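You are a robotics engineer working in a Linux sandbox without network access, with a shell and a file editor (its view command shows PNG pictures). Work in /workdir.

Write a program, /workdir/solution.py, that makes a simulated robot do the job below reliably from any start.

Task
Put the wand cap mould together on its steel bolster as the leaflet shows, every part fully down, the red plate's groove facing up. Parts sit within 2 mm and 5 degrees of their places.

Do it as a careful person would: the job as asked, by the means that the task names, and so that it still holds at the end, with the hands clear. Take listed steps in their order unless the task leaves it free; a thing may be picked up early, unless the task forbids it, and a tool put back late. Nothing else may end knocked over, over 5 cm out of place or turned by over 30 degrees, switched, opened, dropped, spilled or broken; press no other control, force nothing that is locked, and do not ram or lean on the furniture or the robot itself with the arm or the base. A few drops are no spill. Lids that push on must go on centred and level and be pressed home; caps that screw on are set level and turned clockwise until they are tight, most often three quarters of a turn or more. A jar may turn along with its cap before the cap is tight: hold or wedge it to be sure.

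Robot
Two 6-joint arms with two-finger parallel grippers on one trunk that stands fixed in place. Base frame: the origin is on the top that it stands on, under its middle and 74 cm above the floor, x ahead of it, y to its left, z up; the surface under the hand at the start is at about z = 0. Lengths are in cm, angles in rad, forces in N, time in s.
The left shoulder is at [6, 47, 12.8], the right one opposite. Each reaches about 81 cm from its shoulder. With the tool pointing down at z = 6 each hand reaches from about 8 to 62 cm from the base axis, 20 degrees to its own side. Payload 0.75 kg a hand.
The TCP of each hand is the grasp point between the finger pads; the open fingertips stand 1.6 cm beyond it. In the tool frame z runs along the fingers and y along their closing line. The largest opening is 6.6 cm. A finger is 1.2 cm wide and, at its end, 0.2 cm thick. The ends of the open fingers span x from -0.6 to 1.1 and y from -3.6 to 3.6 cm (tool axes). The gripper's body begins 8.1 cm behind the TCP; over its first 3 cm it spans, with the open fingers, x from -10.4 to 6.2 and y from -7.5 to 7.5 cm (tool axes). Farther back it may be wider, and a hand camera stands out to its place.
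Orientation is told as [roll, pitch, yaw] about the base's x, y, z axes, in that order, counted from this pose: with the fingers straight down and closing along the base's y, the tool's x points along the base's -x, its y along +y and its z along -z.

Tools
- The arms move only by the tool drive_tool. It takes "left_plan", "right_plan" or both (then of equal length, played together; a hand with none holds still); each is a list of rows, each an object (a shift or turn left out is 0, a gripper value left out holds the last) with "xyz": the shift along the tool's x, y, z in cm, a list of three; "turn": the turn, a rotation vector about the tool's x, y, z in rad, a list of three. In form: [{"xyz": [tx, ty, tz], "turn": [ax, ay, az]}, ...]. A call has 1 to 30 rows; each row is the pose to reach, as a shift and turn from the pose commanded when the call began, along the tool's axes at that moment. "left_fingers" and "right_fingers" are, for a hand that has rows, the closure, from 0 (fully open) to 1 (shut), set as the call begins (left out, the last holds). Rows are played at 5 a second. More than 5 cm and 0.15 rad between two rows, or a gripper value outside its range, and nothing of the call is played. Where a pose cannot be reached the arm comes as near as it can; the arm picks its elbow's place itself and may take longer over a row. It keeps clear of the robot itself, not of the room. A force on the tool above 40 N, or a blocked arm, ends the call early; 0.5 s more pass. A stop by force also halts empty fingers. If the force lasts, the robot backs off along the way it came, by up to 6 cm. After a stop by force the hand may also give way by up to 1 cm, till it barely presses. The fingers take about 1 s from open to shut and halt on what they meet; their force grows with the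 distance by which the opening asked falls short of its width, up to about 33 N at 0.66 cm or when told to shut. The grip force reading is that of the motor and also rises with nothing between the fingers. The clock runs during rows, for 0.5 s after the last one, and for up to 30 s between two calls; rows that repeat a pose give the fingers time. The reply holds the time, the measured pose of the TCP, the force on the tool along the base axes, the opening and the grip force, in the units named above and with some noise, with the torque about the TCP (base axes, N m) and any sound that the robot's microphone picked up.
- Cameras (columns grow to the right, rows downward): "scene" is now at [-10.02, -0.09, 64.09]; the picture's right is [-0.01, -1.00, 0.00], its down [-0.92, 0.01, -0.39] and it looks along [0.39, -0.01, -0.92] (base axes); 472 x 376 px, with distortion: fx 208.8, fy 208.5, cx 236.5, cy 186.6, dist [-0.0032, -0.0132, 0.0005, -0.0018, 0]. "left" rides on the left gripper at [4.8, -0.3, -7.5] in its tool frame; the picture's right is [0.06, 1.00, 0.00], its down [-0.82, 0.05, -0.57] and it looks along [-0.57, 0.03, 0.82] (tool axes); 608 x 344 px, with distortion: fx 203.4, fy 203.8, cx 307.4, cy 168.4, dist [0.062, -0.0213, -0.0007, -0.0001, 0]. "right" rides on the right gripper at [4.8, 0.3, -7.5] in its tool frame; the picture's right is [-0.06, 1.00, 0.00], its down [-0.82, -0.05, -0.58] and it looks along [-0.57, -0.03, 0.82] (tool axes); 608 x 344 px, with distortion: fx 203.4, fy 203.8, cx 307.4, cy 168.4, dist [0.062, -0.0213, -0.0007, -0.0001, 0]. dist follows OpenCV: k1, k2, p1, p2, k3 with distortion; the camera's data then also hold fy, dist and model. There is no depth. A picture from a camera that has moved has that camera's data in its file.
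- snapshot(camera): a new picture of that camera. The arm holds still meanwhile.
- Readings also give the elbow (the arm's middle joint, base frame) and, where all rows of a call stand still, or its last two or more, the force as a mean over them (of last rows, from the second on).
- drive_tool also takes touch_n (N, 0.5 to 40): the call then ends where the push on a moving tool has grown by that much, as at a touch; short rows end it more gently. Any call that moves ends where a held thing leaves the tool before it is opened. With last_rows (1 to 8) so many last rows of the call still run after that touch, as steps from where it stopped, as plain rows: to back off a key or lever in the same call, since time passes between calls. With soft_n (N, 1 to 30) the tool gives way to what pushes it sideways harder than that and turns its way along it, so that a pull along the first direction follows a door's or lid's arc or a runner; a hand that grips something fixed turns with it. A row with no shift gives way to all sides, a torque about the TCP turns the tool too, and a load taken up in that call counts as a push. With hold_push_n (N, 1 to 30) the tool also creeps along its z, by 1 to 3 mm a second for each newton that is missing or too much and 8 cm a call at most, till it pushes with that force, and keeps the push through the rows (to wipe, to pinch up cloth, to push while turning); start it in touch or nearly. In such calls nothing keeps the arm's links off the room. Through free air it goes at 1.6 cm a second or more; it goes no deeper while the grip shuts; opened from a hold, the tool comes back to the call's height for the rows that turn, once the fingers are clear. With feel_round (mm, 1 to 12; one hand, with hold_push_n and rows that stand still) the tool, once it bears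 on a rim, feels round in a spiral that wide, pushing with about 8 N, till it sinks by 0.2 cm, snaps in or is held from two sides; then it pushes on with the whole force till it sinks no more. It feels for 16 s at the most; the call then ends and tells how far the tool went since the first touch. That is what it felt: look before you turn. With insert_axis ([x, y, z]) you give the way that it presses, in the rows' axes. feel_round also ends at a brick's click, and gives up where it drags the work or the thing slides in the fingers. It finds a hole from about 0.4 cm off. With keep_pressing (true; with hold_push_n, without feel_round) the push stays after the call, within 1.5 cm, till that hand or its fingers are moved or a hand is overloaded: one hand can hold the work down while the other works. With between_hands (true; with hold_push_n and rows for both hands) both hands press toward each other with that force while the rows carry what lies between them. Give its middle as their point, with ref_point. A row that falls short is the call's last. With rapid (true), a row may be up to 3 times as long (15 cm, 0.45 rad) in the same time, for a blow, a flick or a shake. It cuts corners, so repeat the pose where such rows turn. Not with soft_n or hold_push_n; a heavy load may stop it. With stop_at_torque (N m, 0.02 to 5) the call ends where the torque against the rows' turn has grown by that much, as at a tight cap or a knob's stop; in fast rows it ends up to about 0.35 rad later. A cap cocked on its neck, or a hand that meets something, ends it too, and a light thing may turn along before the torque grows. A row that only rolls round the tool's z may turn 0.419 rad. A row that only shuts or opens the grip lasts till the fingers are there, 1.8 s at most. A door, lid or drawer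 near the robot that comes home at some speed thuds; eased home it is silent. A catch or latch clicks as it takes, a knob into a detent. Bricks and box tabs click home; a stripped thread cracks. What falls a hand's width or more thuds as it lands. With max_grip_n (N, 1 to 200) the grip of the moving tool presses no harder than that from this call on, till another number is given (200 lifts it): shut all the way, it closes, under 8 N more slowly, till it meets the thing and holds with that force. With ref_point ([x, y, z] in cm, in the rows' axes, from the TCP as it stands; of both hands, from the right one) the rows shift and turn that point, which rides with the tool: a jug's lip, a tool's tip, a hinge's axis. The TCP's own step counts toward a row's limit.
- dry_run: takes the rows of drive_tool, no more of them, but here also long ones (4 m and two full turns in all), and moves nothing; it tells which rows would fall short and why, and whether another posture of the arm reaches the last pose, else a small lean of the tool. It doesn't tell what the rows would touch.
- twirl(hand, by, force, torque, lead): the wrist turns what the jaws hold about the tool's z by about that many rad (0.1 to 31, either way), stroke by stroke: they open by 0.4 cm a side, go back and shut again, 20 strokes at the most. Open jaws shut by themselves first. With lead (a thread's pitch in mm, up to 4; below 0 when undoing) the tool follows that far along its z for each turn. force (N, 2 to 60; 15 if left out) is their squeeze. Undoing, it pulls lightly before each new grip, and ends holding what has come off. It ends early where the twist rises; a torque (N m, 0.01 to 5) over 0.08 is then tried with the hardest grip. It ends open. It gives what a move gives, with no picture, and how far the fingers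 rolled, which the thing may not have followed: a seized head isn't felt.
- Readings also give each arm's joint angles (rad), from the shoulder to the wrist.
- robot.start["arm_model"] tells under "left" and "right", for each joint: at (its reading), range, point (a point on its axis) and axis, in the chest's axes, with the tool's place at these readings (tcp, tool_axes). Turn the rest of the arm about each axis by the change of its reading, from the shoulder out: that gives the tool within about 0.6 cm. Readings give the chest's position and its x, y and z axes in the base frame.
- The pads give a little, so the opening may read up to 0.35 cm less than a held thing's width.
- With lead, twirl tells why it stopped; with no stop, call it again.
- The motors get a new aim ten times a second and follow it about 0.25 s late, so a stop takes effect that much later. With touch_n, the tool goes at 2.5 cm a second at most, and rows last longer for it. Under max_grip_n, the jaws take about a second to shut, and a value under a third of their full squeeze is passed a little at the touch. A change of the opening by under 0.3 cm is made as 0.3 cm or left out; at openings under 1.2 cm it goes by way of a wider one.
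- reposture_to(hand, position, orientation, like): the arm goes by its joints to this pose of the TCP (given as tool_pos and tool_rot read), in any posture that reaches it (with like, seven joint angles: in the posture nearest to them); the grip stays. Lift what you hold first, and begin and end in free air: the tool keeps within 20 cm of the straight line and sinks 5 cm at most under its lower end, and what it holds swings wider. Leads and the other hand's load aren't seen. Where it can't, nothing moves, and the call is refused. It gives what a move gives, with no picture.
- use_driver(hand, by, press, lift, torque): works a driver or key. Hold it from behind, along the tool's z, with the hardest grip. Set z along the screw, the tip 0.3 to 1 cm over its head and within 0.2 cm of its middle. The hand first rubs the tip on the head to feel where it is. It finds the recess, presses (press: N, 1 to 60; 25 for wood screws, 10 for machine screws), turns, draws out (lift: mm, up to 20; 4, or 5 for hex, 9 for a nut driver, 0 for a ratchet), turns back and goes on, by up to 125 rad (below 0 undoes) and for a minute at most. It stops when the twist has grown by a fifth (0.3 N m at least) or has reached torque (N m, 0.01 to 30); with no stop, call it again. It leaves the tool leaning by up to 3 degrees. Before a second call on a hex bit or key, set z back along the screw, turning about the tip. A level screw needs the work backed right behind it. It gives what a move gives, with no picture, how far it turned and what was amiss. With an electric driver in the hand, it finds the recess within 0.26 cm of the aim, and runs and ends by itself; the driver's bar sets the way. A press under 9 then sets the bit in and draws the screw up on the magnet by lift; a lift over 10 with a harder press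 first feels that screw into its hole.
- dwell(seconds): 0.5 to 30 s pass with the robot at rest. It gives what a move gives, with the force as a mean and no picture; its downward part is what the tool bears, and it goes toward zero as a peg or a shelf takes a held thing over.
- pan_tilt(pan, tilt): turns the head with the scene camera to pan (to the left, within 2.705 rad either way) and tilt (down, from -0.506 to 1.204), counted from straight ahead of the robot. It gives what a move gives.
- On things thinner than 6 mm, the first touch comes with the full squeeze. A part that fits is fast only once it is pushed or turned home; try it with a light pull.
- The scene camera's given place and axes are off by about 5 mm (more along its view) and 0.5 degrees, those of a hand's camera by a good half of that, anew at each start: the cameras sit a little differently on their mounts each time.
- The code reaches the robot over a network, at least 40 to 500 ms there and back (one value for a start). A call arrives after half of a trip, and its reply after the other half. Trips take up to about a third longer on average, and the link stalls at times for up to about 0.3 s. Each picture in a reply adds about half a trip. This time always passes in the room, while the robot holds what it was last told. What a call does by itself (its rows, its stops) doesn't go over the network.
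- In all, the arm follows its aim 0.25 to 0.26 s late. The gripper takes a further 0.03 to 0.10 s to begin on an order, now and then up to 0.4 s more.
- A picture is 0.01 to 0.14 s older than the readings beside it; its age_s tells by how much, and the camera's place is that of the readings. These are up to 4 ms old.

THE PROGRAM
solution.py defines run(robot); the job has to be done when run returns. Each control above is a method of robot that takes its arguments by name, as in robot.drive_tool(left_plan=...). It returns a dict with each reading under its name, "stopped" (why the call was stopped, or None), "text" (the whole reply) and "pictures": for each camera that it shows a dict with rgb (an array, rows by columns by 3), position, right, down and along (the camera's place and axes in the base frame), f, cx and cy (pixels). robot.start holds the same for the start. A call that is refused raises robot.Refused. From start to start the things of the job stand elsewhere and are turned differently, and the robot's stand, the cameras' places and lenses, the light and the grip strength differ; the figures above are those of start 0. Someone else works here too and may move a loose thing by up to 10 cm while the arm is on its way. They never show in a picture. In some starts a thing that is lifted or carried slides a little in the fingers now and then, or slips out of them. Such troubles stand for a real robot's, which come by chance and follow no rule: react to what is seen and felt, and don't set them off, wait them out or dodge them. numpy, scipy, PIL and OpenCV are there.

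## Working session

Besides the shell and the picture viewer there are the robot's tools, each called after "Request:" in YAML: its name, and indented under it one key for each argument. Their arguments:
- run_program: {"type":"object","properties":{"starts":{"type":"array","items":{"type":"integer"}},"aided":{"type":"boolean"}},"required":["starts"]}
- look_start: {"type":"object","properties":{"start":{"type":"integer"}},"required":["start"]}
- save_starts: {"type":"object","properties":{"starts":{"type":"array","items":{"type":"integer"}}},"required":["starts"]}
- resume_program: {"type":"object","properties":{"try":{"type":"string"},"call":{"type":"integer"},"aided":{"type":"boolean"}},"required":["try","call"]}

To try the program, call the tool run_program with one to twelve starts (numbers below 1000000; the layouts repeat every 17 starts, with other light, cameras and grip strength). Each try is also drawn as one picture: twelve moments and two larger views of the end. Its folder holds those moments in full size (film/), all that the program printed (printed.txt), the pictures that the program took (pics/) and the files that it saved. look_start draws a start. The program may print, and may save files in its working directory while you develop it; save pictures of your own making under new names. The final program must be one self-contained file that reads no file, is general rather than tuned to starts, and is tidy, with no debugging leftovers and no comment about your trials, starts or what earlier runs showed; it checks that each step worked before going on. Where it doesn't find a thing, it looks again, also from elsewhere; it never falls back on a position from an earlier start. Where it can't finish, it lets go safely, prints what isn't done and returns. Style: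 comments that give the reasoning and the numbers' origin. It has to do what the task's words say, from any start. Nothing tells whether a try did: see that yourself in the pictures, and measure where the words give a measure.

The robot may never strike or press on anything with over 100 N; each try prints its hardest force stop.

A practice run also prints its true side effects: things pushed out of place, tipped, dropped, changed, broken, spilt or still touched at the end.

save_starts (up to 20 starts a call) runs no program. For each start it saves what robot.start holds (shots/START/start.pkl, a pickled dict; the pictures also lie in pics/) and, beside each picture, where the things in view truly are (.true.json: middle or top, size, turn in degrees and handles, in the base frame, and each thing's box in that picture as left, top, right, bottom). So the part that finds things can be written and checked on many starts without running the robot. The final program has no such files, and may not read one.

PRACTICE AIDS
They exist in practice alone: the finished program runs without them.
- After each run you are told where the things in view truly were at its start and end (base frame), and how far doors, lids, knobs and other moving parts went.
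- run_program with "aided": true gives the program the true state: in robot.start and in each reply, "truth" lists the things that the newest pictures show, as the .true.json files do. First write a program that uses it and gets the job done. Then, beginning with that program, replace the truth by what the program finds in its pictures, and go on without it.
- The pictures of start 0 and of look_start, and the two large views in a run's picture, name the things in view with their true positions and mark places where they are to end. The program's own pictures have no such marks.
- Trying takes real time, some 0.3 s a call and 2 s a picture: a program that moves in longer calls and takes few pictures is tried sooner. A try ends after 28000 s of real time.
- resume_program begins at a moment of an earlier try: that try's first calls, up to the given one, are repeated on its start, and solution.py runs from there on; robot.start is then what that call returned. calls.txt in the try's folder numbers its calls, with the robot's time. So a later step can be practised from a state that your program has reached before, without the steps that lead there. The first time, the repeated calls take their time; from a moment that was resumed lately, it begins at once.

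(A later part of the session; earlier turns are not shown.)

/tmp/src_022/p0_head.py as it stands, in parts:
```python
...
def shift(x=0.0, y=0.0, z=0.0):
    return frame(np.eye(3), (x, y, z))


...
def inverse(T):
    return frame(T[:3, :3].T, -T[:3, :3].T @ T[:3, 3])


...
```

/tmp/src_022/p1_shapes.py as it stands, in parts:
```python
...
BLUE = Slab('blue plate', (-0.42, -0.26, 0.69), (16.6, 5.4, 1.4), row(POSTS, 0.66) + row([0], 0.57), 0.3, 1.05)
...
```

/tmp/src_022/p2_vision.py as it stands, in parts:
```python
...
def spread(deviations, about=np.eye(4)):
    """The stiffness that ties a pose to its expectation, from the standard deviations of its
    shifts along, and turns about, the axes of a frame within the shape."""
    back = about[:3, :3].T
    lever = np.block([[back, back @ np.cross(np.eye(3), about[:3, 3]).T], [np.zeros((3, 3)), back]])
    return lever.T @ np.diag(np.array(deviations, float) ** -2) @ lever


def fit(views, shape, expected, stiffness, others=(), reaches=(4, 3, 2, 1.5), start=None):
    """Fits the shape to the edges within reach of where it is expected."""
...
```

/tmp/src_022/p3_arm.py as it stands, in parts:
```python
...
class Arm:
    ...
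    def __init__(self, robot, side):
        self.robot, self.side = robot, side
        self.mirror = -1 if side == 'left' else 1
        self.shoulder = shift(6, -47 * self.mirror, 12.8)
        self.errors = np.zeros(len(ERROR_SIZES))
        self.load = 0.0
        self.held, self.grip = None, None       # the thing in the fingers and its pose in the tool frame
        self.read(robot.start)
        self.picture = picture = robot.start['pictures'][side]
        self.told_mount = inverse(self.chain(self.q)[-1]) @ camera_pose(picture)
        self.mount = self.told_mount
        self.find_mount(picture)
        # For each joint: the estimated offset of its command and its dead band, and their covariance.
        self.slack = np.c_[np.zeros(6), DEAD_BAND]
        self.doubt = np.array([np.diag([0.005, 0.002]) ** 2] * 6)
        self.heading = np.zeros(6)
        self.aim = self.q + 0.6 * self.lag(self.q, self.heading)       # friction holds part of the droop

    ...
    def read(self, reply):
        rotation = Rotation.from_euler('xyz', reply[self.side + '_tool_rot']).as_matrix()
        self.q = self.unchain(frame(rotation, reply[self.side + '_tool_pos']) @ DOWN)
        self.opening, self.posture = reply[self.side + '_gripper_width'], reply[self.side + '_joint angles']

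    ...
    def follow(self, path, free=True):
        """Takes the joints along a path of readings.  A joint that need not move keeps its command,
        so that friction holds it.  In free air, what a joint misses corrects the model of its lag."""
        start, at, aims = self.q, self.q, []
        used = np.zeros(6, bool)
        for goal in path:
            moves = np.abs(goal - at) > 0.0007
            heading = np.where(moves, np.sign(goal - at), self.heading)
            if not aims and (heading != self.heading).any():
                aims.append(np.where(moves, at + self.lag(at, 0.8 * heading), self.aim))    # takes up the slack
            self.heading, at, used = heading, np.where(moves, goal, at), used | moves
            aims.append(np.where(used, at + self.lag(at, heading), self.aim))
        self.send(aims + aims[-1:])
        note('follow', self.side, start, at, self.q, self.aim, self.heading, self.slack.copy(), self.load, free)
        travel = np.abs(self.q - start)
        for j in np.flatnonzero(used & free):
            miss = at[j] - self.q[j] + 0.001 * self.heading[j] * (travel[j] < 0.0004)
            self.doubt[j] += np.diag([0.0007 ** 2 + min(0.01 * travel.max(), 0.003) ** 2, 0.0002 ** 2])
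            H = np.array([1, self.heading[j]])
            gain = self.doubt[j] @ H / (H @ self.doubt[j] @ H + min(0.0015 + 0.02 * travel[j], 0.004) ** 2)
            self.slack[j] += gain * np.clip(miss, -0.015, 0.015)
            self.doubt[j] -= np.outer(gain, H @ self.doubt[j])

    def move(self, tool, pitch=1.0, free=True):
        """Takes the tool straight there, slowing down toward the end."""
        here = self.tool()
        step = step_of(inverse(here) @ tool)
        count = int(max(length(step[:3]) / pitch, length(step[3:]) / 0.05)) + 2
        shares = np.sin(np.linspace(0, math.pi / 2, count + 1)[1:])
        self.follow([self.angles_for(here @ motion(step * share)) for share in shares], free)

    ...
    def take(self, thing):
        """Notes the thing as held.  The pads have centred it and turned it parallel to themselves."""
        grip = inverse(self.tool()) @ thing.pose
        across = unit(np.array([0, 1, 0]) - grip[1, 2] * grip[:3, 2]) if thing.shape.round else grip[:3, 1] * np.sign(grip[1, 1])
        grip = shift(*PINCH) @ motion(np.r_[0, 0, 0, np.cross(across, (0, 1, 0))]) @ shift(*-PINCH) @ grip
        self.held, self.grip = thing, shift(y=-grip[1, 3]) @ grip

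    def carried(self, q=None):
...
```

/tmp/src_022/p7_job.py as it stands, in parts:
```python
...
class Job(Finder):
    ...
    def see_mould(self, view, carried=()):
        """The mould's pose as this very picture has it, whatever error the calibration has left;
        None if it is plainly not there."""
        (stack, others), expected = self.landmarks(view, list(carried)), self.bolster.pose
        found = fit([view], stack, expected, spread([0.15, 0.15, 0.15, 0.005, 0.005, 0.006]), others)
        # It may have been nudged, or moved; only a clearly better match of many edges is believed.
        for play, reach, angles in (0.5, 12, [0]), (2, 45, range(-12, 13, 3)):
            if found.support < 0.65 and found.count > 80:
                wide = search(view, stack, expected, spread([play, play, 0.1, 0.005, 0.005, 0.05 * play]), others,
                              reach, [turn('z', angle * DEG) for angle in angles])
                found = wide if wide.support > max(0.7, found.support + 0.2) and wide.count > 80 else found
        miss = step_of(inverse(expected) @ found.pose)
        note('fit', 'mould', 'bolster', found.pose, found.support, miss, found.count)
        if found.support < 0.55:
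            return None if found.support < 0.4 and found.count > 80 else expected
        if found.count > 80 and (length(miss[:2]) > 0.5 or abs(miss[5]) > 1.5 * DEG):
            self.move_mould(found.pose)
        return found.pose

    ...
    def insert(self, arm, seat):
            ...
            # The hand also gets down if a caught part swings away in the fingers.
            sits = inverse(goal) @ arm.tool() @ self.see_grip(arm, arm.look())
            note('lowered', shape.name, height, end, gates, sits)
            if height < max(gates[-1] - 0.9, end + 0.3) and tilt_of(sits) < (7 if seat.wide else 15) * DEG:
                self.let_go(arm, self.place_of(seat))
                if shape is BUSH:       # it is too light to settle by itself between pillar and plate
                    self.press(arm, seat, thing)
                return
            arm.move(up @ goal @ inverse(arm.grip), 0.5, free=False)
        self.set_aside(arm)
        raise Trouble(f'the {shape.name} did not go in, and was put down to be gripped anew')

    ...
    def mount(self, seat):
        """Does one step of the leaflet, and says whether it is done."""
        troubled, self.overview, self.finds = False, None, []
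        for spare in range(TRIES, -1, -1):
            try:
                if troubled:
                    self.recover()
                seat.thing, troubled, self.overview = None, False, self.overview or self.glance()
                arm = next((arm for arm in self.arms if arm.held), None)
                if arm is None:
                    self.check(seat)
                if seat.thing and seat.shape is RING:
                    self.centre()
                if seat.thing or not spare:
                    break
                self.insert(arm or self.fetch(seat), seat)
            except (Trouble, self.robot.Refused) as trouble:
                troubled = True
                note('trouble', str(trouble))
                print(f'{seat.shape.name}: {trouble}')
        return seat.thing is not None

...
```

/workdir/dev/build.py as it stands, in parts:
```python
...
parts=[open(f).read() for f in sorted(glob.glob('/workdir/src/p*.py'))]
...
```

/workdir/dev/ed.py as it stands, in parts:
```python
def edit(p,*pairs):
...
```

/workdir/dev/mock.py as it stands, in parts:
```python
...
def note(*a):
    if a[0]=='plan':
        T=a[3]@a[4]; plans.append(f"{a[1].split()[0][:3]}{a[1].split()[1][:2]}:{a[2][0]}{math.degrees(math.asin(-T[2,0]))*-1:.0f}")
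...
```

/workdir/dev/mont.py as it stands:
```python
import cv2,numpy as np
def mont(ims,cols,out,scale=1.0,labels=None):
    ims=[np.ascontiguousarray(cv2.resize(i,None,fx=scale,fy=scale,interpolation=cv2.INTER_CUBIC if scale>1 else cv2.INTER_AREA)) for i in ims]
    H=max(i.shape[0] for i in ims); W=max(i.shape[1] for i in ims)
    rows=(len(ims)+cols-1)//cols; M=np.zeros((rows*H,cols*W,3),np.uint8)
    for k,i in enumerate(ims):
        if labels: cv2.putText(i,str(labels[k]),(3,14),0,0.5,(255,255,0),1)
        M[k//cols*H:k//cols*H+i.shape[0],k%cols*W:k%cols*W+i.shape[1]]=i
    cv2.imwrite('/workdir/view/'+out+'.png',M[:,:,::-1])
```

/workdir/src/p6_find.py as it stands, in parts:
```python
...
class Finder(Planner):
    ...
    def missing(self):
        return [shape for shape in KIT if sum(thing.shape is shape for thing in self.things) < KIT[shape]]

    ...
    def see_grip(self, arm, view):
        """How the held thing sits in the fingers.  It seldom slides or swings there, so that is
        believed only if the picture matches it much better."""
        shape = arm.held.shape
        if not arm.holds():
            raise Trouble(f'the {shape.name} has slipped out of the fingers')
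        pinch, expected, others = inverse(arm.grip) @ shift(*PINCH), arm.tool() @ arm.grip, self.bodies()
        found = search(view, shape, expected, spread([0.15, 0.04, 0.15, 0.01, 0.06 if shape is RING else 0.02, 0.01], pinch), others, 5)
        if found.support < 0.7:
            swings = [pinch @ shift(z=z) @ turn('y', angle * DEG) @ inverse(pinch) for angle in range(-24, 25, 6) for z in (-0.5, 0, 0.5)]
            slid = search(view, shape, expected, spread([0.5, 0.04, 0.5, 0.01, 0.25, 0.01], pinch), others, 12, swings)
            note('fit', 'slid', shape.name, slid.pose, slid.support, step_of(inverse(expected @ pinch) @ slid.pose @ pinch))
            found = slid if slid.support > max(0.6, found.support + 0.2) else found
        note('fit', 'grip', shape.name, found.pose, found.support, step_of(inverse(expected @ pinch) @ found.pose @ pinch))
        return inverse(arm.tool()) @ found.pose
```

```bash
cd /workdir && cat > /tmp/e1.py <<'EOF'
exec(open('/workdir/dev/ed.py').read())
edit('/workdir/src/p7_job.py',
("""        found = fit([view], stack, expected, spread([0.15, 0.15, 0.15, 0.005, 0.005, 0.006]), others)
""","""        # The plates under the top one can make it seem wider, and so nearer, than it is.
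        depth = 0.04 if stack.parts[0][0] is BLUE else 0.15
        found = fit([view], stack, expected, spread([0.15, 0.15, depth, 0.005, 0.005, 0.006]), others)
"""),
("""                return
            arm.move(up @ goal @ inverse(arm.grip), 0.5, free=False)
""","""                return
            arm.jolted = True
            arm.move(up @ goal @ inverse(arm.grip), 0.5, free=False)
"""),
("""        troubled, self.overview, self.finds = False, None, []
""","""        troubled, self.finds = False, []
        if not self.missing():      # else the older overview helps to find what was lost
            self.overview = None
"""))
edit('/workdir/src/p6_find.py',
('''        """How the held thing sits in the fingers.  It seldom slides or swings there, so that is
        believed only if the picture matches it much better."""
''','''        """How the held thing sits in the fingers.  It seldom slides or swings there unless it was
        pressed on a rim; else that is believed only if the picture matches it much better."""
'''),
("        if found.support < 0.7:\n            swings","        if found.support < 0.7 or arm.jolted:\n            swings"),
("max(0.6, found.support + 0.2) else found\n        note('fit', 'grip'","max(0.6, found.support + (-0.06 if arm.jolted else 0.2)) else found\n        note('fit', 'grip'"))
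edit('/workdir/src/p3_arm.py',
("""        self.held, self.grip = None, None       # the thing in the fingers and its pose in the tool frame
""","""        self.held, self.grip = None, None       # the thing in the fingers and its pose in the tool frame
        self.jolted = False                     # whether that thing was pressed on a rim
"""),
("        self.held, self.grip = thing, shift(y=-grip[1, 3]) @ grip\n","        self.held, self.grip, self.jolted = thing, shift(y=-grip[1, 3]) @ grip, False\n"),
("        start, at, aims = self.q, self.q, []\n","        start, at, aims = self.q, self.q, []\n"))
EOF
python /tmp/e1.py && python dev/build.py dev && cat dev/mock.py && (time OMP_NUM_THREADS=1 python dev/mock.py 12 3) 2>&1 | tail -20
```

```text
2083 lines
# kinematic mock without pictures: checks the logic and the planner on all layouts
exec(open('/workdir/dev/lib.py').read())
import json,traceback
exec(open('/workdir/dev/aid.py').read().split('def aided_survey')[0])
class Mock:
    class Refused(Exception): pass
    def __init__(s,k):
        s.start=pickle.load(open(f'/workdir/shots/{k}/start.pkl','rb')); s.state=dict(s.start); s.state['stopped']=None; s.t=0; s.n=0; s.pics=0; s.cmd={}; s.truth={}
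        for f in glob.glob(f'/workdir/shots/{k}/pics/*.true.json'):
            for t in json.load(open(f))['things']: s.truth[(t['name'],tuple(t['centre']))]=t
    def dry_run(s,**a): return {}
    def pan_tilt(s,**a): return dict(s.state)
    def reposture_to(s,hand,**a): s.cmd.pop(hand,None); return dict(s.state)
    def drive_tool(s,**a):
        h='left' if 'left_plan' in a else 'right'; arm=s.arms[h]; rows=a[h+'_plan']; assert 1<=len(rows)<=30
        T0=s.cmd.setdefault(h,arm.chain(arm.aim)[-1]); last=T0
        for r in rows:
            T=T0@motion(np.r_[r['xyz'],r['turn']]); d=step_of(inverse(last)@T); assert length(d[:3])<5 and length(d[3:])<0.15,d; last=T
        s.cmd[h]=T; aim=arm.unchain(T); q=aim.copy()
        for _ in range(4): q=aim-arm.lag(q,arm.heading)
        R=arm.chain(q)[-1]; s.state[h+'_tool_pos']=R[:3,3]; s.state[h+'_tool_rot']=Rotation.from_matrix((R@DOWN)[:3,:3]).as_euler('xyz')
        if h+'_fingers' in a:
            w=(1-a[h+'_fingers'])*OPEN
            s.state[h+'_gripper_width']=w if w>0 else s.width-0.11
        s.t+=0.2*len(rows)+0.9; s.n+=1
        return dict(s.state)
shows_groove=lambda v,p:True
class MJob(Job):
    def sight(s,arm): s.robot.pics+=1
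    def relocate(s,arm,thing): s.robot.width=thing.shape.width; return arm.look()
    def see_grip(s,arm,view): return arm.grip
    def see_mould(s,view,carried=()):
        stack,others=s.landmarks(view,list(carried)); s.robot.counts.append(len(view.edges(stack,s.bolster.pose,others)))
        return s.bolster.pose
    def see_seat(s,views,seat,thing):
        n=len(views[-1].edges(seat.shape,s.place_of(seat),[(a,shift(z=-0.2)@b) for a,b in s.bodies(thing)])); s.robot.counts.append(f'[{n}]'); return np.eye(4)
    def offsets(s,views,seats):
        s.k=getattr(s,'k',0)+1; return np.array([[np.cos(s.k*0.8),np.sin(s.k*0.8)]]*2)*0.2*(s.k<5)
    def find_missing(s): raise Trouble('mock: missing '+str([x.name for x in s.missing()]))
    def glance(s,pan=0):
        s.park(); p=s.robot.start['pictures']['scene']; return View(p,camera_pose(p))
    def survey(s):
        for arm in s.arms: arm.anchor()
        s.park()
        p=s.robot.start['pictures']['scene']; s.overview=View(p,camera_pose(p))
        for t in s.robot.truth.values():
            if t['name'] in SHAPES: P=true_poses(t); s.things.append(Thing(SHAPES[t['name']],P[np.random.randint(len(P))]))
            if t['name']=='mould leaflet': s.screens=[(Solid([(x,y,z) for x in(-21,21) for y,z in((-9.6,0),(9.6,0),(9.6,26.5),(2,26.5))]),lying_at(*t['centre'][:2],0,t['yaw']*DEG))]
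        for sh in s.missing():      # things that the first pictures do not show
            for _ in range(KIT[sh]-sum(t.shape is sh for t in s.things)):
                t=Thing(sh,shift(25,0)); x,y=s.free_spots(t)[0]; t.pose=shift(x,y); s.things.append(t)
        s.bolster=[t for t in s.things if t.shape is BOLSTER][0]
        for arm in s.arms[::-1]:
            try: s.calibrate(arm)
            except Trouble: pass
def _look(s):
    s.robot.pics+=1; return s.preview(s.q)
Arm.look=_look
def _fm(s,p): s.mount_found=True
Arm.find_mount=_fm
plans=[]
def note(*a):
    if a[0]=='plan':
        T=a[3]@a[4]; plans.append(f"{a[1].split()[0][:3]}{a[1].split()[1][:2]}:{a[2][0]}{math.degrees(math.asin(-T[2,0]))*-1:.0f}")
if __name__=='__main__':
  for k in map(int,sys.argv[1:]):
    np.random.seed(k); t0=time.process_time(); r=Mock(k); r.counts=[]; j=MJob(r); r.arms={a.side:a for a in j.arms}; plans.clear()
    try: j.run(); res='ok'
    except Exception: res=traceback.format_exc()[-700:]
    print(k,res,'t=%.0f calls=%d pics=%d cpu=%.0f'%(r.t,r.n,r.pics,time.process_time()-t0),' '.join(plans),'\n   ',*r.counts,flush=True)
The mould is assembled.
12 ok t=1374 calls=592 pics=136 cpu=57 guipi:r12 guipi:r12 corpi:r12 corpi:r12 corpi:r12 corpi:r-45 corpi:r12 golpl:l12 silpl:l18 guibu:r12 guibu:r12 redpl:l12 blupl:l12 sprbu:r12 locri:r-8 
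    122 149 226 [59] 141 90 207 [60] 105 112 159 [110] 96 89 132 [111] 87 71 110 [110] 89 95 117 [110] 95 98 [82] 97 [64] 149 49 [146] 66 [121] 185 212 388 278 [21] 187 144 274 296 [22] 161 48 [90] 69 [64] 130 45 [146] 81 [101] 88 106 109 [65] 63 67 126 [90] 78 [88] 178 145 169 176 178 145 178 145 169 176
The mould is assembled.
3 ok t=1384 calls=580 pics=133 cpu=57 guipi:r27 guipi:r12 corpi:r20 corpi:r12 corpi:r12 corpi:r4 golpl:l12 silpl:l12 guibu:r35 guibu:r12 redpl:l12 blupl:l12 sprbu:r12 locri:r-16 
    151 129 213 [60] 135 154 211 [60] 124 126 141 [108] 98 90 139 [110] 93 71 108 [112] 61 76 113 [111] 96 152 [129] 97 [62] 150 48 [139] 71 [170] 140 152 392 275 [21] 166 194 227 297 [22] 157 48 [88] 88 [104] 132 47 [120] 83 [102] 76 88 116 [65] 71 46 131 [91] 85 [88] 85 162 167 141 178 162 167 166 167 166

real	1m56.031s
user	1m55.209s
sys	0m0.131s
```

```bash
cd /workdir && rm -rf /tmp/src_023 && cp -r src /tmp/src_023 && ls tries 2>/dev/null | tail -3; ls; df -h /workdir | tail -1
```

```text
dev
pics
runs
shots
solution.py
src
start0
view
/dev/vda        252G  9.4G   72G  12% /
```

Request:
run_program:
  starts: [68,69,70,71,72,73,74,75,79,80]
  aided: true

```text
start 68: the program ran to its end; ended at 1648 s after 817 calls; force stops 0; side effects: none; picture: runs/023_start68/film.png
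truly, at the start (base frame, cm): mould bolster middle [32.4, 2.9, 1.2], turned -89.0 degrees; gold stripper plate middle [34.8, 36.0, 2.1], turned 0.0 degrees; silver cavity plate middle [22.6, -4.7, 1.1], turned -97.0 degrees; red runner plate middle [34.8, 44.5, 2.1], turned 0.0 degrees; blue top plate middle [34.8, 27.5, 2.3], turned 0.0 degrees; core pin middle [15.6, -8.9, 2.3], turned -10.0 degrees; core pin middle [43.0, -14.4, 2.3], turned 23.0 degrees; core pin middle [8.6, -27.7, 2.3], turned -112.0 degrees; core pin middle [18.3, -22.5, 2.3], turned -127.0 degrees; guide pillar middle [36.8, -14.5, 4.1], turned -90.0 degrees; guide bush middle [36.8, -24.9, 1.7], turned -90.0 degrees; guide pillar middle [36.8, -19.7, 4.1], turned -90.0 degrees; guide bush middle [41.8, 3.5, 1.1], turned 3.0 degrees; sprue bush middle [24.1, -36.6, 1.4], turned -138.0 degrees; locating ring middle [37.7, -45.0, 0.6], turned -167.0 degrees; core rack middle [33.8, -25.3, 0.7], turned -90.0 degrees
truly, at the end (base frame, cm): mould bolster middle [32.4, 2.9, 1.2], turned -89.0 degrees; gold stripper plate middle [32.4, 2.9, 2.9], turned 92.0 degrees; silver cavity plate middle [32.5, 2.9, 4.5], turned -88.0 degrees; red runner plate middle [32.5, 2.8, 6.1], turned 91.0 degrees; blue top plate middle [32.5, 2.8, 7.3], turned 91.0 degrees; guide pillar middle [32.6, -4.0, 4.3], turned -151.0 degrees; sprue bush middle [32.4, 2.8, 8.1], turned 104.0 degrees; locating ring middle [32.4, 2.8, 8.6], turned -76.0 degrees; blue hose plug middle [47.1, 50.2, 0.7], turned 180.0 degrees; black hose plug middle [47.1, -45.7, 0.7], turned 0.0 degrees; plate board middle [34.8, 31.7, 0.8], turned -90.0 degrees; blue hose plug middle [51.5, 50.2, 0.7], turned -180.0 degrees; black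 hose plug middle [51.5, -45.7, 0.7], turned 0.0 degrees; blue air hose middle [49.3, 39.1, 0.4]; core rack middle [33.8, -25.3, 0.7], turned -90.0 degrees; blue hose plug middle [55.6, 50.2, 0.7], turned 180.0 degrees
guide pillar: the right arm was stopped: stopped in row 11 (right hand): the held thing left the tool; the commanded pose is now the measured one
The mould is assembled.
real 1418 s, cpu 161 s

start 69: the program ran to its end; ended at 1567 s after 880 calls; force stops 0; side effects: none; picture: runs/023_start69/film.png
truly, at the start (base frame, cm): mould bolster middle [29.3, 2.8, 1.2], turned -78.0 degrees; gold stripper plate middle [34.3, 36.2, 2.1], turned -1.0 degrees; silver cavity plate middle [34.0, 19.2, 2.7], turned -1.0 degrees; red runner plate middle [34.5, 44.7, 2.1], turned -1.0 degrees; blue top plate middle [34.2, 27.7, 2.3], turned -1.0 degrees; core pin middle [32.6, -47.4, 2.3], turned 16.0 degrees; core pin middle [40.8, 4.4, 2.3], turned 48.0 degrees; core pin middle [15.5, -34.2, 2.3], turned -44.0 degrees; core pin middle [21.1, -34.4, 2.3], turned -180.0 degrees; guide pillar middle [35.2, -13.1, 4.1], turned -89.0 degrees; guide bush middle [35.4, -23.5, 1.7], turned -89.0 degrees; guide pillar middle [35.3, -18.3, 4.1], turned -89.0 degrees; guide bush middle [42.7, -34.8, 1.1], turned -5.0 degrees; sprue bush middle [10.8, -23.9, 1.4], turned -153.0 degrees; locating ring middle [41.7, -16.1, 0.6], turned -59.0 degrees; plate board middle [34.2, 31.9, 0.8], turned -91.0 degrees
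truly, at the end (base frame, cm): mould bolster middle [29.3, 2.8, 1.2], turned -78.0 degrees; gold stripper plate middle [29.3, 2.8, 2.9], turned 102.0 degrees; silver cavity plate middle [29.3, 2.7, 4.5], turned 102.0 degrees; red runner plate middle [29.2, 2.8, 6.1], turned 101.0 degrees; blue top plate middle [29.2, 2.7, 7.3], turned 101.0 degrees; guide pillar middle [27.9, 9.4, 4.3], turned 72.0 degrees; guide pillar middle [30.6, -3.9, 4.3], turned -152.0 degrees; sprue bush middle [29.2, 2.7, 8.1], turned 130.0 degrees; locating ring middle [29.2, 2.7, 8.6], turned -2.0 degrees; blue hose plug middle [47.1, 50.2, 0.7], turned 180.0 degrees; plate board middle [34.2, 31.9, 0.8], turned -91.0 degrees; black hose plug middle [47.1, -45.7, 0.7], turned 0.0 degrees; blue hose plug middle [51.5, 50.2, 0.7], turned -180.0 degrees; blue air hose middle [49.3, 39.1, 0.4]; black hose plug middle [51.5, -45.7, 0.7], turned 0.0 degrees; blue hose plug middle [55.6, 50.2, 0.7], turned 180.0 degrees
core pin: the core pin cannot be gripped as it lies
core pin: the core pin cannot be gripped as it lies
The mould is assembled.
real 1898 s, cpu 574 s

start 70: the program ran to its end; ended at 1383 s after 852 calls; force stops 0; side effects: none; picture: runs/023_start70/film.png
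truly, at the start (base frame, cm): mould bolster middle [29.2, 1.1, 1.2], turned -87.0 degrees; gold stripper plate middle [33.3, 36.1, 2.1], turned -5.0 degrees; silver cavity plate middle [31.9, 19.2, 2.7], turned -5.0 degrees; red runner plate middle [34.0, 44.6, 2.1], turned -5.0 degrees; blue top plate middle [32.6, 27.7, 2.3], turned -5.0 degrees; core pin middle [23.8, -44.2, 2.3], turned -151.0 degrees; core pin middle [43.0, -25.9, 2.3], turned 47.0 degrees; core pin middle [21.9, -24.0, 2.3], turned 101.0 degrees; core pin middle [13.9, -23.3, 2.3], turned -28.0 degrees; guide pillar middle [36.8, -14.5, 4.1], turned -90.0 degrees; guide bush middle [36.8, -24.9, 1.7], turned -90.0 degrees; guide pillar middle [36.8, -19.7, 4.1], turned -90.0 degrees; guide bush middle [39.8, 0.8, 1.1], turned -119.0 degrees; sprue bush middle [24.4, -35.6, 1.4], turned -176.0 degrees; locating ring middle [42.8, -35.0, 0.6], turned -81.0 degrees; core rack middle [33.8, -25.3, 0.7], turned -90.0 degrees
truly, at the end (base frame, cm): mould bolster middle [29.4, 1.0, 1.2], turned -87.0 degrees; gold stripper plate middle [29.4, 0.9, 2.9], turned 93.0 degrees; silver cavity plate middle [29.4, 0.9, 4.5], turned 93.0 degrees; red runner plate middle [29.4, 0.9, 6.1], turned 93.0 degrees; blue top plate middle [29.4, 0.9, 7.3], turned 93.0 degrees; guide pillar middle [29.1, 7.7, 4.3], turned -161.0 degrees; guide pillar middle [29.7, -5.9, 4.3], turned -115.0 degrees; sprue bush middle [29.4, 0.9, 8.1], turned 67.0 degrees; locating ring middle [29.4, 0.9, 8.6], turned -16.0 degrees; blue hose plug middle [47.1, 50.2, 0.7], turned 180.0 degrees; plate board middle [33.0, 31.9, 0.8], turned -95.0 degrees; black hose plug middle [47.1, -45.7, 0.7], turned 0.0 degrees; blue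 hose plug middle [51.5, 50.2, 0.7], turned -180.0 degrees; black hose plug middle [51.5, -45.7, 0.7], turned 0.0 degrees; blue air hose middle [49.3, 39.0, 0.4]; blue hose plug middle [55.6, 50.2, 0.7], turned 180.0 degrees
The mould is assembled.
real 1305 s, cpu 147 s

start 71: the program ran to its end; ended at 1470 s after 839 calls; force stops 0; side effects: none; picture: runs/023_start71/film.png
truly, at the start (base frame, cm): mould bolster middle [31.1, 2.5, 1.2], turned -114.0 degrees; gold stripper plate middle [33.9, 36.1, 2.1], turned -3.0 degrees; silver cavity plate middle [33.0, 19.1, 2.7], turned -3.0 degrees; red runner plate middle [34.3, 44.6, 2.1], turned -3.0 degrees; blue top plate middle [33.4, 27.6, 2.3], turned -3.0 degrees; core pin middle [44.2, -38.1, 2.3], turned 23.0 degrees; core pin middle [54.2, -22.8, 2.3], turned 13.0 degrees; core pin middle [16.8, -33.6, 2.3], turned -94.0 degrees; core pin middle [21.4, -23.5, 2.3], turned -18.0 degrees; guide pillar middle [36.8, -14.5, 4.1], turned -90.0 degrees; guide bush middle [36.8, -24.9, 1.7], turned -90.0 degrees; guide pillar middle [36.8, -19.7, 4.1], turned -90.0 degrees; guide bush middle [44.6, -23.4, 1.1], turned 92.0 degrees; sprue bush middle [11.0, -28.6, 1.4], turned 8.0 degrees; locating ring middle [38.6, -45.9, 0.6], turned 119.0 degrees; core rack middle [33.8, -25.3, 0.7], turned -90.0 degrees
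truly, at the end (base frame, cm): mould bolster middle [31.1, 2.5, 1.2], turned -114.0 degrees; gold stripper plate middle [31.2, 2.5, 2.9], turned 66.0 degrees; silver cavity plate middle [31.2, 2.5, 4.5], turned 66.0 degrees; red runner plate middle [31.2, 2.5, 6.1], turned 66.0 degrees; blue top plate middle [31.1, 2.5, 7.3], turned 66.0 degrees; guide pillar middle [33.9, 8.7, 4.3], turned -159.0 degrees; guide pillar middle [28.4, -3.7, 4.3], turned -132.0 degrees; sprue bush middle [31.1, 2.6, 8.1], turned -150.0 degrees; locating ring middle [31.2, 2.6, 8.6], turned 123.0 degrees; blue hose plug middle [47.1, 50.2, 0.7], turned 180.0 degrees; black hose plug middle [47.1, -45.7, 0.7], turned 0.0 degrees; plate board middle [33.7, 31.9, 0.8], turned -93.0 degrees; blue hose plug middle [51.5, 50.2, 0.7], turned -180.0 degrees; black hose plug middle [51.5, -45.7, 0.7], turned 0.0 degrees; blue air hose middle [49.3, 39.0, 0.4]; core rack middle [33.8, -25.3, 0.7], turned -90.0 degrees
The mould is assembled.
real 1295 s, cpu 143 s

start 72: the program ran to its end; ended at 1623 s after 830 calls; force stops 0; side effects: none; picture: runs/023_start72/film.png
truly, at the start (base frame, cm): mould bolster middle [26.8, -2.7, 1.2], turned -90.0 degrees; gold stripper plate middle [29.8, 31.0, 2.1], turned 0.0 degrees; silver cavity plate middle [15.3, -11.3, 1.1], turned -100.0 degrees; red runner plate middle [29.8, 39.5, 2.1], turned 0.0 degrees; blue top plate middle [29.8, 22.5, 2.3], turned 0.0 degrees; core pin middle [37.1, 0.0, 2.3], turned 38.0 degrees; core pin middle [22.0, -14.8, 2.3], turned 50.0 degrees; core pin middle [20.4, -27.7, 2.3], turned -35.0 degrees; core pin middle [5.9, -30.3, 2.3], turned -51.0 degrees; guide pillar middle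 [31.8, -19.5, 4.1], turned -90.0 degrees; guide bush middle [31.8, -29.9, 1.7], turned -90.0 degrees; guide pillar middle [31.8, -24.7, 4.1], turned -90.0 degrees; guide bush middle [39.8, -30.0, 1.1], turned -44.0 degrees; sprue bush middle [13.6, -30.3, 1.4], turned -178.0 degrees; locating ring middle [21.5, -48.1, 0.6], turned -41.0 degrees; mould leaflet middle [54.9, 0.2, 13.3], turned -82.0 degrees
truly, at the end (base frame, cm): mould bolster middle [26.8, -2.7, 1.2], turned -90.0 degrees; gold stripper plate middle [26.9, -2.7, 2.9], turned 90.0 degrees; silver cavity plate middle [26.9, -2.7, 4.5], turned 90.0 degrees; red runner plate middle [26.9, -2.7, 6.1], turned 90.0 degrees; blue top plate middle [26.8, -2.7, 7.3], turned 90.0 degrees; guide pillar middle [26.8, 4.1, 4.3], turned 132.0 degrees; guide pillar middle [26.8, -9.5, 4.3], turned -60.0 degrees; sprue bush middle [26.8, -2.7, 8.1], turned 79.0 degrees; locating ring middle [26.8, -2.7, 8.6], turned -102.0 degrees; black hose plug middle [42.1, -50.7, 0.7], turned 0.0 degrees; blue hose plug middle [42.1, 45.2, 0.7], turned 180.0 degrees; black hose plug middle [46.5, -50.7, 0.7], turned 0.0 degrees; blue hose plug middle [46.5, 45.2, 0.7], turned -180.0 degrees; core rack middle [28.8, -30.3, 0.7], turned -90.0 degrees; black air hose middle [44.3, -39.5, 0.4]; black hose plug middle [50.6, -50.7, 0.7], turned 0.0 degrees
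The mould is assembled.
real 1431 s, cpu 147 s

start 73: the program ran to its end; ended at 1508 s after 782 calls; force stops 0; side effects: none; picture: runs/023_start73/film.png
truly, at the start (base frame, cm): mould bolster middle [29.6, 1.7, 1.2], turned -81.0 degrees; gold stripper plate middle [34.8, 36.0, 2.1], turned 0.0 degrees; silver cavity plate middle [34.8, 19.0, 2.7], turned 0.0 degrees; red runner plate middle [34.8, 44.5, 2.1], turned 0.0 degrees; blue top plate middle [34.8, 27.5, 2.3], turned 0.0 degrees; core pin middle [27.3, -43.9, 2.3], turned 105.0 degrees; core pin middle [41.8, -25.2, 2.3], turned 163.0 degrees; core pin middle [18.4, -21.8, 2.3], turned -147.0 degrees; core pin middle [13.6, -25.0, 2.3], turned -39.0 degrees; guide pillar middle [36.8, -14.5, 4.1], turned -90.0 degrees; guide bush middle [36.8, -24.9, 1.7], turned -90.0 degrees; guide pillar middle [36.8, -19.7, 4.1], turned -90.0 degrees; guide bush middle [42.9, -9.7, 1.1], turned 170.0 degrees; sprue bush middle [14.2, -36.4, 1.4], turned -165.0 degrees; locating ring middle [42.4, -16.4, 1.3], turned 1.0 degrees; plate board middle [34.8, 31.7, 0.8], turned -90.0 degrees
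truly, at the end (base frame, cm): mould bolster middle [29.6, 1.7, 1.2], turned -81.0 degrees; gold stripper plate middle [29.6, 1.8, 2.9], turned 98.0 degrees; silver cavity plate middle [29.6, 1.8, 4.5], turned 98.0 degrees; red runner plate middle [29.6, 1.8, 6.1], turned 98.0 degrees; blue top plate middle [29.5, 1.7, 7.3], turned 98.0 degrees; guide pillar middle [30.6, -5.0, 4.3], turned -142.0 degrees; sprue bush middle [29.5, 1.7, 8.1], turned 83.0 degrees; locating ring middle [29.5, 1.7, 8.6], turned 69.0 degrees; blue hose plug middle [47.1, 50.2, 0.7], turned 180.0 degrees; black hose plug middle [47.1, -45.7, 0.7], turned 0.0 degrees; plate board middle [34.8, 31.7, 0.8], turned -90.0 degrees; blue hose plug middle [51.5, 50.2, 0.7], turned -180.0 degrees; black hose plug middle [51.5, -45.7, 0.7], turned 0.0 degrees; blue air hose middle [49.3, 39.1, 0.4]; blue hose plug middle [55.6, 50.2, 0.7], turned 180.0 degrees; core rack middle [33.8, -25.3, 0.7], turned -90.0 degrees
The mould is assembled.
real 1296 s, cpu 139 s

start 74: the program ran to its end; ended at 3951 s after 2245 calls; force stops 0; side effects: none; picture: runs/023_start74/film.png
truly, at the start (base frame, cm): mould bolster middle [31.8, 2.5, 1.2], turned -72.0 degrees; gold stripper plate middle [34.8, 35.9, 2.1], turned 0.0 degrees; silver cavity plate middle [34.8, 18.9, 2.7], turned 0.0 degrees; red runner plate middle [34.8, 44.4, 2.1], turned 0.0 degrees; blue top plate middle [34.8, 27.4, 2.3], turned 0.0 degrees; core pin middle [42.5, -8.1, 2.3], turned -170.0 degrees; core pin middle [41.6, -42.9, 2.3], turned 121.0 degrees; core pin middle [15.9, -22.3, 2.3], turned -127.0 degrees; core pin middle [15.9, -32.7, 2.3], turned -112.0 degrees; guide pillar middle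 [36.8, -14.5, 4.1], turned -90.0 degrees; guide bush middle [36.8, -24.9, 1.7], turned -90.0 degrees; guide pillar middle [36.8, -19.7, 4.1], turned -90.0 degrees; guide bush middle [16.0, -2.3, 1.1], turned -93.0 degrees; sprue bush middle [21.8, -22.1, 1.4], turned 19.0 degrees; locating ring middle [45.9, -31.4, 1.0], turned 108.0 degrees; core rack middle [33.8, -25.3, 0.7], turned -90.0 degrees
truly, at the end (base frame, cm): mould bolster middle [31.8, 2.5, 1.2], turned -72.0 degrees; gold stripper plate middle [31.8, 2.5, 2.9], turned 109.0 degrees; silver cavity plate middle [31.7, 2.5, 4.5], turned 109.0 degrees; red runner plate middle [31.8, 2.5, 6.1], turned 109.0 degrees; blue top plate middle [31.7, 2.5, 7.3], turned 109.0 degrees; guide pillar middle [29.6, 9.0, 4.3], turned 78.0 degrees; sprue bush middle [32.3, 2.6, 8.8], turned 101.0 degrees; locating ring middle [31.9, 2.7, 10.0], turned 175.0 degrees; blue hose plug middle [47.1, 50.2, 0.7], turned 180.0 degrees; black hose plug middle [47.1, -45.7, 0.7], turned 0.0 degrees; plate board middle [34.8, 31.7, 0.8], turned -90.0 degrees; black hose plug middle [51.5, -45.7, 0.7], turned 0.0 degrees; blue hose plug middle [51.5, 50.2, 0.7], turned -180.0 degrees; blue air hose middle [49.3, 39.0, 0.4]; core rack middle [33.8, -25.3, 0.7], turned -90.0 degrees; black hose plug middle [55.6, -45.7, 0.7], turned 0.0 degrees
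locating ring: the locating ring has slipped out of the fingers
locating ring: the right arm was stopped: row 1 (row 1: the arm can't take that pose from this posture; short by 0.0 cm and 0.052 rad)
locating ring: no locating ring is to be found
locating ring: no locating ring is to be found
locating ring: no locating ring is to be found
locating ring: no locating ring is to be found
locating ring: no locating ring is to be found
locating ring: no locating ring is to be found
locating ring: no locating ring is to be found
locating ring: no locating ring is to be found
Not done: locating ring
real 3254 s, cpu 436 s

start 75: the program ran to its end; ended at 3250 s after 1526 calls; force stops 0; side effects: none; picture: runs/023_start75/film.png
truly, at the start (base frame, cm): mould bolster middle [32.7, -3.3, 1.2], turned -89.0 degrees; gold stripper plate middle [34.8, 30.9, 2.1], turned 0.0 degrees; silver cavity plate middle [34.8, 13.9, 2.7], turned 0.0 degrees; red runner plate middle [34.8, 39.4, 2.1], turned 0.0 degrees; blue top plate middle [34.8, 22.4, 2.3], turned 0.0 degrees; core pin middle [24.7, -0.5, 2.3], turned -87.0 degrees; core pin middle [41.9, 0.1, 2.3], turned 173.0 degrees; core pin middle [30.0, -29.9, 2.9], turned -90.0 degrees; core pin middle [14.1, -25.5, 2.3], turned -30.0 degrees; guide pillar middle [36.6, -19.4, 4.1], turned -90.0 degrees; guide bush middle [36.6, -29.8, 1.7], turned -90.0 degrees; guide pillar middle [36.6, -24.6, 4.1], turned -90.0 degrees; guide bush middle [21.7, -46.2, 1.1], turned 178.0 degrees; sprue bush middle [13.6, -33.7, 1.4], turned 117.0 degrees; locating ring middle [45.4, -34.7, 0.9], turned 59.0 degrees; core rack middle [33.6, -30.3, 0.7], turned -90.0 degrees
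truly, at the end (base frame, cm): mould bolster middle [32.7, -3.3, 1.2], turned -89.0 degrees; gold stripper plate middle [34.8, 30.9, 2.1], turned 0.0 degrees; silver cavity plate middle [34.8, 13.9, 2.7], turned 0.0 degrees; red runner plate middle [34.8, 39.4, 2.1], turned 0.0 degrees; blue top plate middle [34.8, 22.4, 2.3], turned 0.0 degrees; core pin middle [32.6, 0.5, 3.1], turned -146.0 degrees; core pin middle [32.7, -2.0, 3.1], turned 120.0 degrees; core pin middle [32.7, -4.6, 3.1], turned 166.0 degrees; core pin middle [18.0, -25.4, 0.9], turned -101.0 degrees; guide pillar middle [32.6, 3.5, 4.3], turned 136.0 degrees; guide bush middle [36.6, -29.8, 1.7], turned -90.0 degrees; guide pillar middle [32.9, -10.2, 4.3], turned -73.0 degrees; guide bush middle [21.7, -46.2, 1.1], turned 178.0 degrees; sprue bush middle [13.6, -33.7, 1.4], turned 117.0 degrees; locating ring middle [45.4, -34.7, 0.9], turned 59.0 degrees; black hose plug middle [47.1, -50.7, 0.7], turned 0.0 degrees
core pin: the right arm was stopped: stopped in row 5 (right hand): the held thing left the tool; the commanded pose is now the measured one
core pin: no core pin is to be found
core pin: no core pin is to be found
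core pin: no core pin is to be found
core pin: the core pin cannot be gripped as it lies
core pin: no core pin is to be found
core pin: no core pin is to be found
core pin: the core pin is not where it was
core pin: no core pin is to be found
core pin: no core pin is to be found
Not done: core pin, gold plate, silver plate, guide bush, guide bush, red plate, blue plate, sprue bush, locating ring
real 3038 s, cpu 1040 s

start 79: the program ran to its end; ended at 1793 s after 858 calls; force stops 0; side effects: none; picture: runs/023_start79/film.png
truly, at the start (base frame, cm): mould bolster middle [29.4, -7.9, 1.2], turned -86.0 degrees; gold stripper plate middle [34.8, 25.9, 2.1], turned 0.0 degrees; silver cavity plate middle [34.8, 8.9, 2.7], turned 0.0 degrees; red runner plate middle [34.8, 34.4, 2.1], turned 0.0 degrees; blue top plate middle [34.8, 17.4, 2.3], turned 0.0 degrees; core pin middle [30.9, -53.9, 2.3], turned -179.0 degrees; core pin middle [45.7, -33.6, 0.9], turned 93.0 degrees; core pin middle [16.6, -33.0, 2.3], turned -73.0 degrees; core pin middle [20.9, -41.1, 2.3], turned -66.0 degrees; guide pillar middle [36.6, -23.2, 4.1], turned -90.0 degrees; guide bush middle [36.6, -33.6, 1.7], turned -90.0 degrees; guide pillar middle [36.6, -28.4, 4.1], turned -90.0 degrees; guide bush middle [14.3, -11.4, 1.1], turned 108.0 degrees; sprue bush middle [22.2, -32.9, 1.4], turned 7.0 degrees; locating ring middle [40.7, -44.4, 1.7], turned -112.0 degrees; core rack middle [33.6, -34.0, 0.7], turned -90.0 degrees
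truly, at the end (base frame, cm): mould bolster middle [29.4, -7.9, 1.2], turned -86.0 degrees; gold stripper plate middle [29.3, -7.8, 2.9], turned 94.0 degrees; silver cavity plate middle [29.4, -7.8, 4.5], turned -86.0 degrees; red runner plate middle [29.4, -7.8, 6.1], turned 94.0 degrees; blue top plate middle [29.4, -7.8, 7.3], turned 94.0 degrees; guide pillar middle [29.8, -14.6, 4.3], turned -70.0 degrees; sprue bush middle [29.4, -7.9, 8.1], turned 44.0 degrees; locating ring middle [29.4, -7.9, 8.6], turned -53.0 degrees; black hose plug middle [47.1, -55.7, 0.7], turned 0.0 degrees; core rack middle [33.6, -33.8, 0.7], turned -90.0 degrees; black hose plug middle [51.5, -55.7, 0.7], turned 0.0 degrees; black air hose middle [49.3, -44.5, 0.4]; blue hose plug middle [47.1, 40.2, 0.7], turned 180.0 degrees; black hose plug middle [55.6, -55.7, 0.7], turned 0.0 degrees; blue hose plug middle [51.5, 40.2, 0.7], turned -180.0 degrees; black air hose middle [57.8, -44.5, 0.4]
The mould is assembled.
real 1487 s, cpu 151 s

start 80: the program ran to its end; ended at 1454 s after 830 calls; force stops 0; side effects: none; picture: runs/023_start80/film.png
truly, at the start (base frame, cm): mould bolster middle [29.9, -3.3, 1.2], turned -90.0 degrees; gold stripper plate middle [34.8, 30.9, 2.1], turned 0.0 degrees; silver cavity plate middle [21.8, 14.1, 2.0], turned 7.0 degrees; red runner plate middle [34.8, 39.4, 2.1], turned 0.0 degrees; blue top plate middle [34.8, 22.4, 2.3], turned 0.0 degrees; core pin middle [44.6, -45.3, 0.9], turned 92.0 degrees; core pin middle [16.6, 0.4, 2.3], turned 28.0 degrees; core pin middle [16.0, -28.2, 2.3], turned 50.0 degrees; core pin middle [22.7, -29.0, 2.3], turned -117.0 degrees; guide pillar middle [36.8, -19.5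, 4.1], turned -90.0 degrees; guide bush middle [36.8, -29.9, 1.7], turned -90.0 degrees; guide pillar middle [36.8, -24.7, 4.1], turned -90.0 degrees; guide bush middle [41.9, -10.9, 1.1], turned 3.0 degrees; sprue bush middle [16.7, -34.0, 1.4], turned 52.0 degrees; locating ring middle [33.0, -47.4, 0.6], turned 176.0 degrees; plate board middle [34.8, 26.7, 0.8], turned -90.0 degrees
truly, at the end (base frame, cm): mould bolster middle [29.9, -3.2, 1.2], turned -90.0 degrees; gold stripper plate middle [29.9, -3.2, 2.9], turned 90.0 degrees; silver cavity plate middle [29.9, -3.2, 4.5], turned 91.0 degrees; red runner plate middle [29.8, -3.2, 6.1], turned 90.0 degrees; blue top plate middle [29.8, -3.3, 7.3], turned 90.0 degrees; guide pillar middle [29.9, -10.0, 4.3], turned -57.0 degrees; sprue bush middle [29.7, -3.3, 8.1], turned -36.0 degrees; locating ring middle [29.7, -3.3, 8.6], turned -31.0 degrees; blue hose plug middle [47.1, 45.2, 0.7], turned 180.0 degrees; black hose plug middle [47.2, -50.7, 0.7], turned -1.0 degrees; core rack middle [33.7, -30.3, 0.7], turned -90.0 degrees; blue hose plug middle [51.5, 45.2, 0.7], turned -180.0 degrees; black hose plug middle [51.5, -50.7, 0.7], turned 0.0 degrees; plate board middle [34.8, 26.7, 0.8], turned -90.0 degrees; black air hose middle [49.3, -39.6, 0.4]; blue hose plug middle [55.6, 45.2, 0.7], turned 180.0 degrees
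The mould is assembled.
real 1301 s, cpu 147 s
```

```bash
cd /workdir && cat dev/show.py | head -70; cat dev/rec.py; cat dev/tr.py
```

```text
# python dev/show.py RUN [from to] : prints notes ; python dev/show.py RUN pics i j k : overlays
exec(open('/workdir/dev/lib.py').read())
log,notes=load(sys.argv[1]); args=sys.argv[2:]
def fmt(x):
    if isinstance(x,np.ndarray):
        if x.shape==(4,4): return '@'+str(x[:3,3].round(2))+'t%.0f'%(tilt_of(x)/DEG)
        if x.shape==(6,): return str(np.r_[x[:3],x[3:]/DEG].round(2))
        return str(x.round(2))
    if isinstance(x,(float,np.floating)): return '%.2f'%x
    return str(x)
if args and args[0] in('pics','full'):
    V=views(log,notes); ims=[]; lab=[]
    for i in map(int,args[1:]):
        i=max(k for k in V if k<=i); v=V[i]; k=2 if args[0]=='full' else 3; im=canvas(v,k); c=None
        for n in notes:
            if n[1]=='fit' and i<=n[0]<min([j for j in V if j>i],default=1e9):
                sh=SH[n[3]]; e=v.edges(sh,n[4],[]); dots(im,v,moved(n[4],e[:,:3]),(255,0,0),k,1 if k==3 else 0)
                if c is None or n[2]!='mould': c=v.pixels(moved(n[4],(0,0,sh.height/2)))*k
        ims.append(im if args[0]=='full' else crop(im,c if c is not None else (912,560),520,420)); lab.append(str(i))
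    mont(ims,1 if args[0]=='full' and len(ims)<2 else 2 if args[0]=='full' else 3,'a',1 if args[0]!='full' or len(ims)<2 else 0.66,lab)
else:
    a,b=(int(args[0]),int(args[1])) if len(args)>1 else (0,1e9)
    skip=set(('look','follow')+tuple(x[1:] for x in args[2:] if x[0]=='-'))
    for n in notes:
        if a<=n[0]<=b and n[1] not in skip and not(n[1]=='fit' and n[2] in skip): print(' '.join(fmt(x) for x in n))
    for i,(k,ar,r) in enumerate(log):
        if a<=i<=b and (r.get('stopped') or 'refused' in r or any('short' in x or 'out of reach' in x for x in r)): print(i,k,{x:r[x] for x in r if x in('stopped','refused') or 'short' in x or 'reach' in x})


# ---- development harness (not part of the final program) ----
import pickle as _pk, time as _tm, traceback as _tb
class _Rec:
    def __init__(s, r):
        s._r = r; s.start = r.start; s.Refused = r.Refused; s.log = [('start', None, r.start)]
    def __getattr__(s, k):
        f = getattr(s._r, k)
        def g(**a):
            try:
                out = f(**a)
            except s.Refused as e:
                s.log.append((k, a, {'refused': str(e)})); raise
            s.log.append((k, a, out)); return out
        return g
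_notes = []
_rec = None
def note(*a):
    _notes.append((len(_rec.log) - 1 if _rec else -1,) + a)
_run = run
def run(robot):
    global _rec
    _rec = _Rec(robot); t = _tm.time()
    try:
        _run(_rec)
    except Exception:
        print(_tb.format_exc()[-900:])
    finally:
        _pk.dump((_rec.log, _notes), open('log.pkl', 'wb')); print('real %.0f s, cpu %.0f s' % (_tm.time() - t, _tm.process_time()))
exec(open('/workdir/dev/lib.py').read())
log,notes=load(sys.argv[1])
for i in map(int,sys.argv[2:]):
    i=max(k for k in range(min(i,len(log)-1)+1) if log[k][2].get('truth'))
    print(i,'; '.join('%s %s y%s t%s'%(t['name'][:12],t['centre'],t.get('yaw'),t.get('tilt')) for t in log[i][2]['truth']))
```

```bash
cd /workdir && cat dev/lib.py; cat dev/an55.py; ls runs/023_start74
```

```text
import glob,pickle,sys,os,time
sys.path.insert(0,'/workdir/dev')
for _f in sorted(glob.glob('/workdir/src/p*.py')): exec(compile(open(_f).read(),_f,'exec'))
from mont import mont
np.set_printoptions(linewidth=200,suppress=True,precision=3)
def note(*a): pass
def canvas(v,k=2): return cv2.resize(v.rgb,None,fx=k,fy=k,interpolation=cv2.INTER_CUBIC)
def dots(im,v,P,col=(255,0,0),k=2,r=0):
    for x,y in (v.pixels(P)+0.5)*k-0.5:
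        if 0<=x<im.shape[1]-1 and 0<=y<im.shape[0]-1:
            if r: cv2.circle(im,(int(round(x)),int(round(y))),r,col,-1)
            else: im[int(round(y)),int(round(x))]=col
    return im
def crop(im,c,w,h=None):
    h=h or w; x,y=int(c[0]),int(c[1]); p=np.pad(im,((h,h),(w,w),(0,0))); x=np.clip(x,0,im.shape[1]); y=np.clip(y,0,im.shape[0])
    return p[y+h-h//2:y+h+h//2,x+w-w//2:x+w+w//2].copy()
def toolof(r,h): return frame(Rotation.from_euler('xyz',r[h+'_tool_rot']).as_matrix()@np.diag([-1,1,-1]),r[h+'_tool_pos'])
def load(run):
    d=[x for x in glob.glob(f'/workdir/runs/{run}*')][0] if not run.startswith('/') else run
    return pickle.load(open(d+'/log.pkl','rb'))
class _Rb: pass
def views(log,notes):
    "index in log -> View with calibration as at that time"
    rb=_Rb(); rb.start=log[0][2]; arms={h:Arm(rb,h) for h in('left','right')}; out={}
    for n in notes:
        if n[1]=='look':
            _,_,h,q,ld,op,err,mount=n[:8]; a=arms[h]; a.q,a.load,a.opening,a.errors,a.mount=q,ld,op,err,mount
            v=View(log[n[0]][2]['pictures'][h],a.camera(q,ld)[0],finger_bodies(a.tool(),op)); v.tool=a.tool(); v.side=h; v.opening=op; v.truth=log[n[0]][2].get('truth'); out[n[0]]=v
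    return out
SH={s.name:s for s in(BOLSTER,GOLD,SILVER,RED,BLUE,RACK,BOARD,PIN,PILLAR,BUSH,SPRUE,RING)}
def scene_of(log,notes):
    i=[n[0] for n in notes if n[1]=='scene'][0]; p=log[i][2]['pictures']['scene']; return View(p,camera_pose(p))
def truth_of(log,upto=10**9):
    tr={}
    for k,a,r in log[:upto]:
        for t in r.get('truth') or (): tr.setdefault((t['name'],tuple(t['centre'])),t)
    return list(tr.values())
def scatter(sets,xr,yr,title,W=360,H=300):
    im=np.full((H,W,3),255,np.uint8)
    for t in np.linspace(0,1,6):
        cv2.line(im,(int(t*(W-1)),0),(int(t*(W-1)),H),(225,225,225)); cv2.line(im,(0,int((1-t)*(H-1))),(W,int((1-t)*(H-1))),(225,225,225))
        cv2.putText(im,'%.2g'%(xr[0]+t*(xr[1]-xr[0])),(int(t*(W-30)),H-3),0,0.33,(0,120,0)); cv2.putText(im,'%.2g'%(yr[0]+t*(yr[1]-yr[0])),(0,int((1-t)*(H-22))+10),0,0.33,(0,120,0))
    for xs,ys,col in sets:
        for x,y in zip(xs,ys): cv2.circle(im,(int((x-xr[0])/(xr[1]-xr[0])*W),int((1-(y-yr[0])/(yr[1]-yr[0]))*H)),2,col,-1)
    cv2.putText(im,title,(60,12),0,0.45,(0,0,0)); cv2.rectangle(im,(0,0),(W-1,H-1),(0,0,0)); return im
exec(open('/workdir/dev/lib.py').read())
run,key=sys.argv[1:3]
log,notes=load(run)
def tr(i):
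    T=log[i][2].get('truth') or []
    ref=[t for t in T if ('blue top' if 'sprue' in key else 'bolster') in t['name']]
    out=[(t['centre'],t['tilt']) for t in T if key.split()[0] in t['name'] and (t['centre'][2]>3.15)]
    return out,[(t['centre'],t['yaw']) for t in ref]
on=False
for n in notes:
    if n[1]=='plan': on=key in n[2]; 
    if not on: continue
    if n[1]=='plan': print(n[0],'PLAN',n[3],'lean %.0f'%(180-tilt_of(n[5])/DEG))
    if n[1]=='lower' and n[2][2]<2.0: print('     ',n[0],n[2].round(2),'%.2f'%n[3])
    if n[1]=='fit' and n[2] in('grip','slid'): print(n[0],n[2],Thing(SH[n[3]],n[4]).middle().round(2),'t%.0f'%(tilt_of(n[4])/DEG),'%.2f'%n[5],np.r_[n[6][:3],n[6][3:]/DEG].round(2),tr(n[0]))
    if n[1]=='fit' and n[2]=='mould': print(n[0],'mould',n[4][:3,3].round(2),'%.2f'%n[5],n[7],tr(n[0])[0])
    if n[1]=='lowered': print(n[0],'LOWERED %.2f'%n[3],n[6][:3,3].round(2),'t%.0f'%(tilt_of(n[6])/DEG))
calls.txt
film
film.png
log.pkl
pics
printed.txt
solution.py
```

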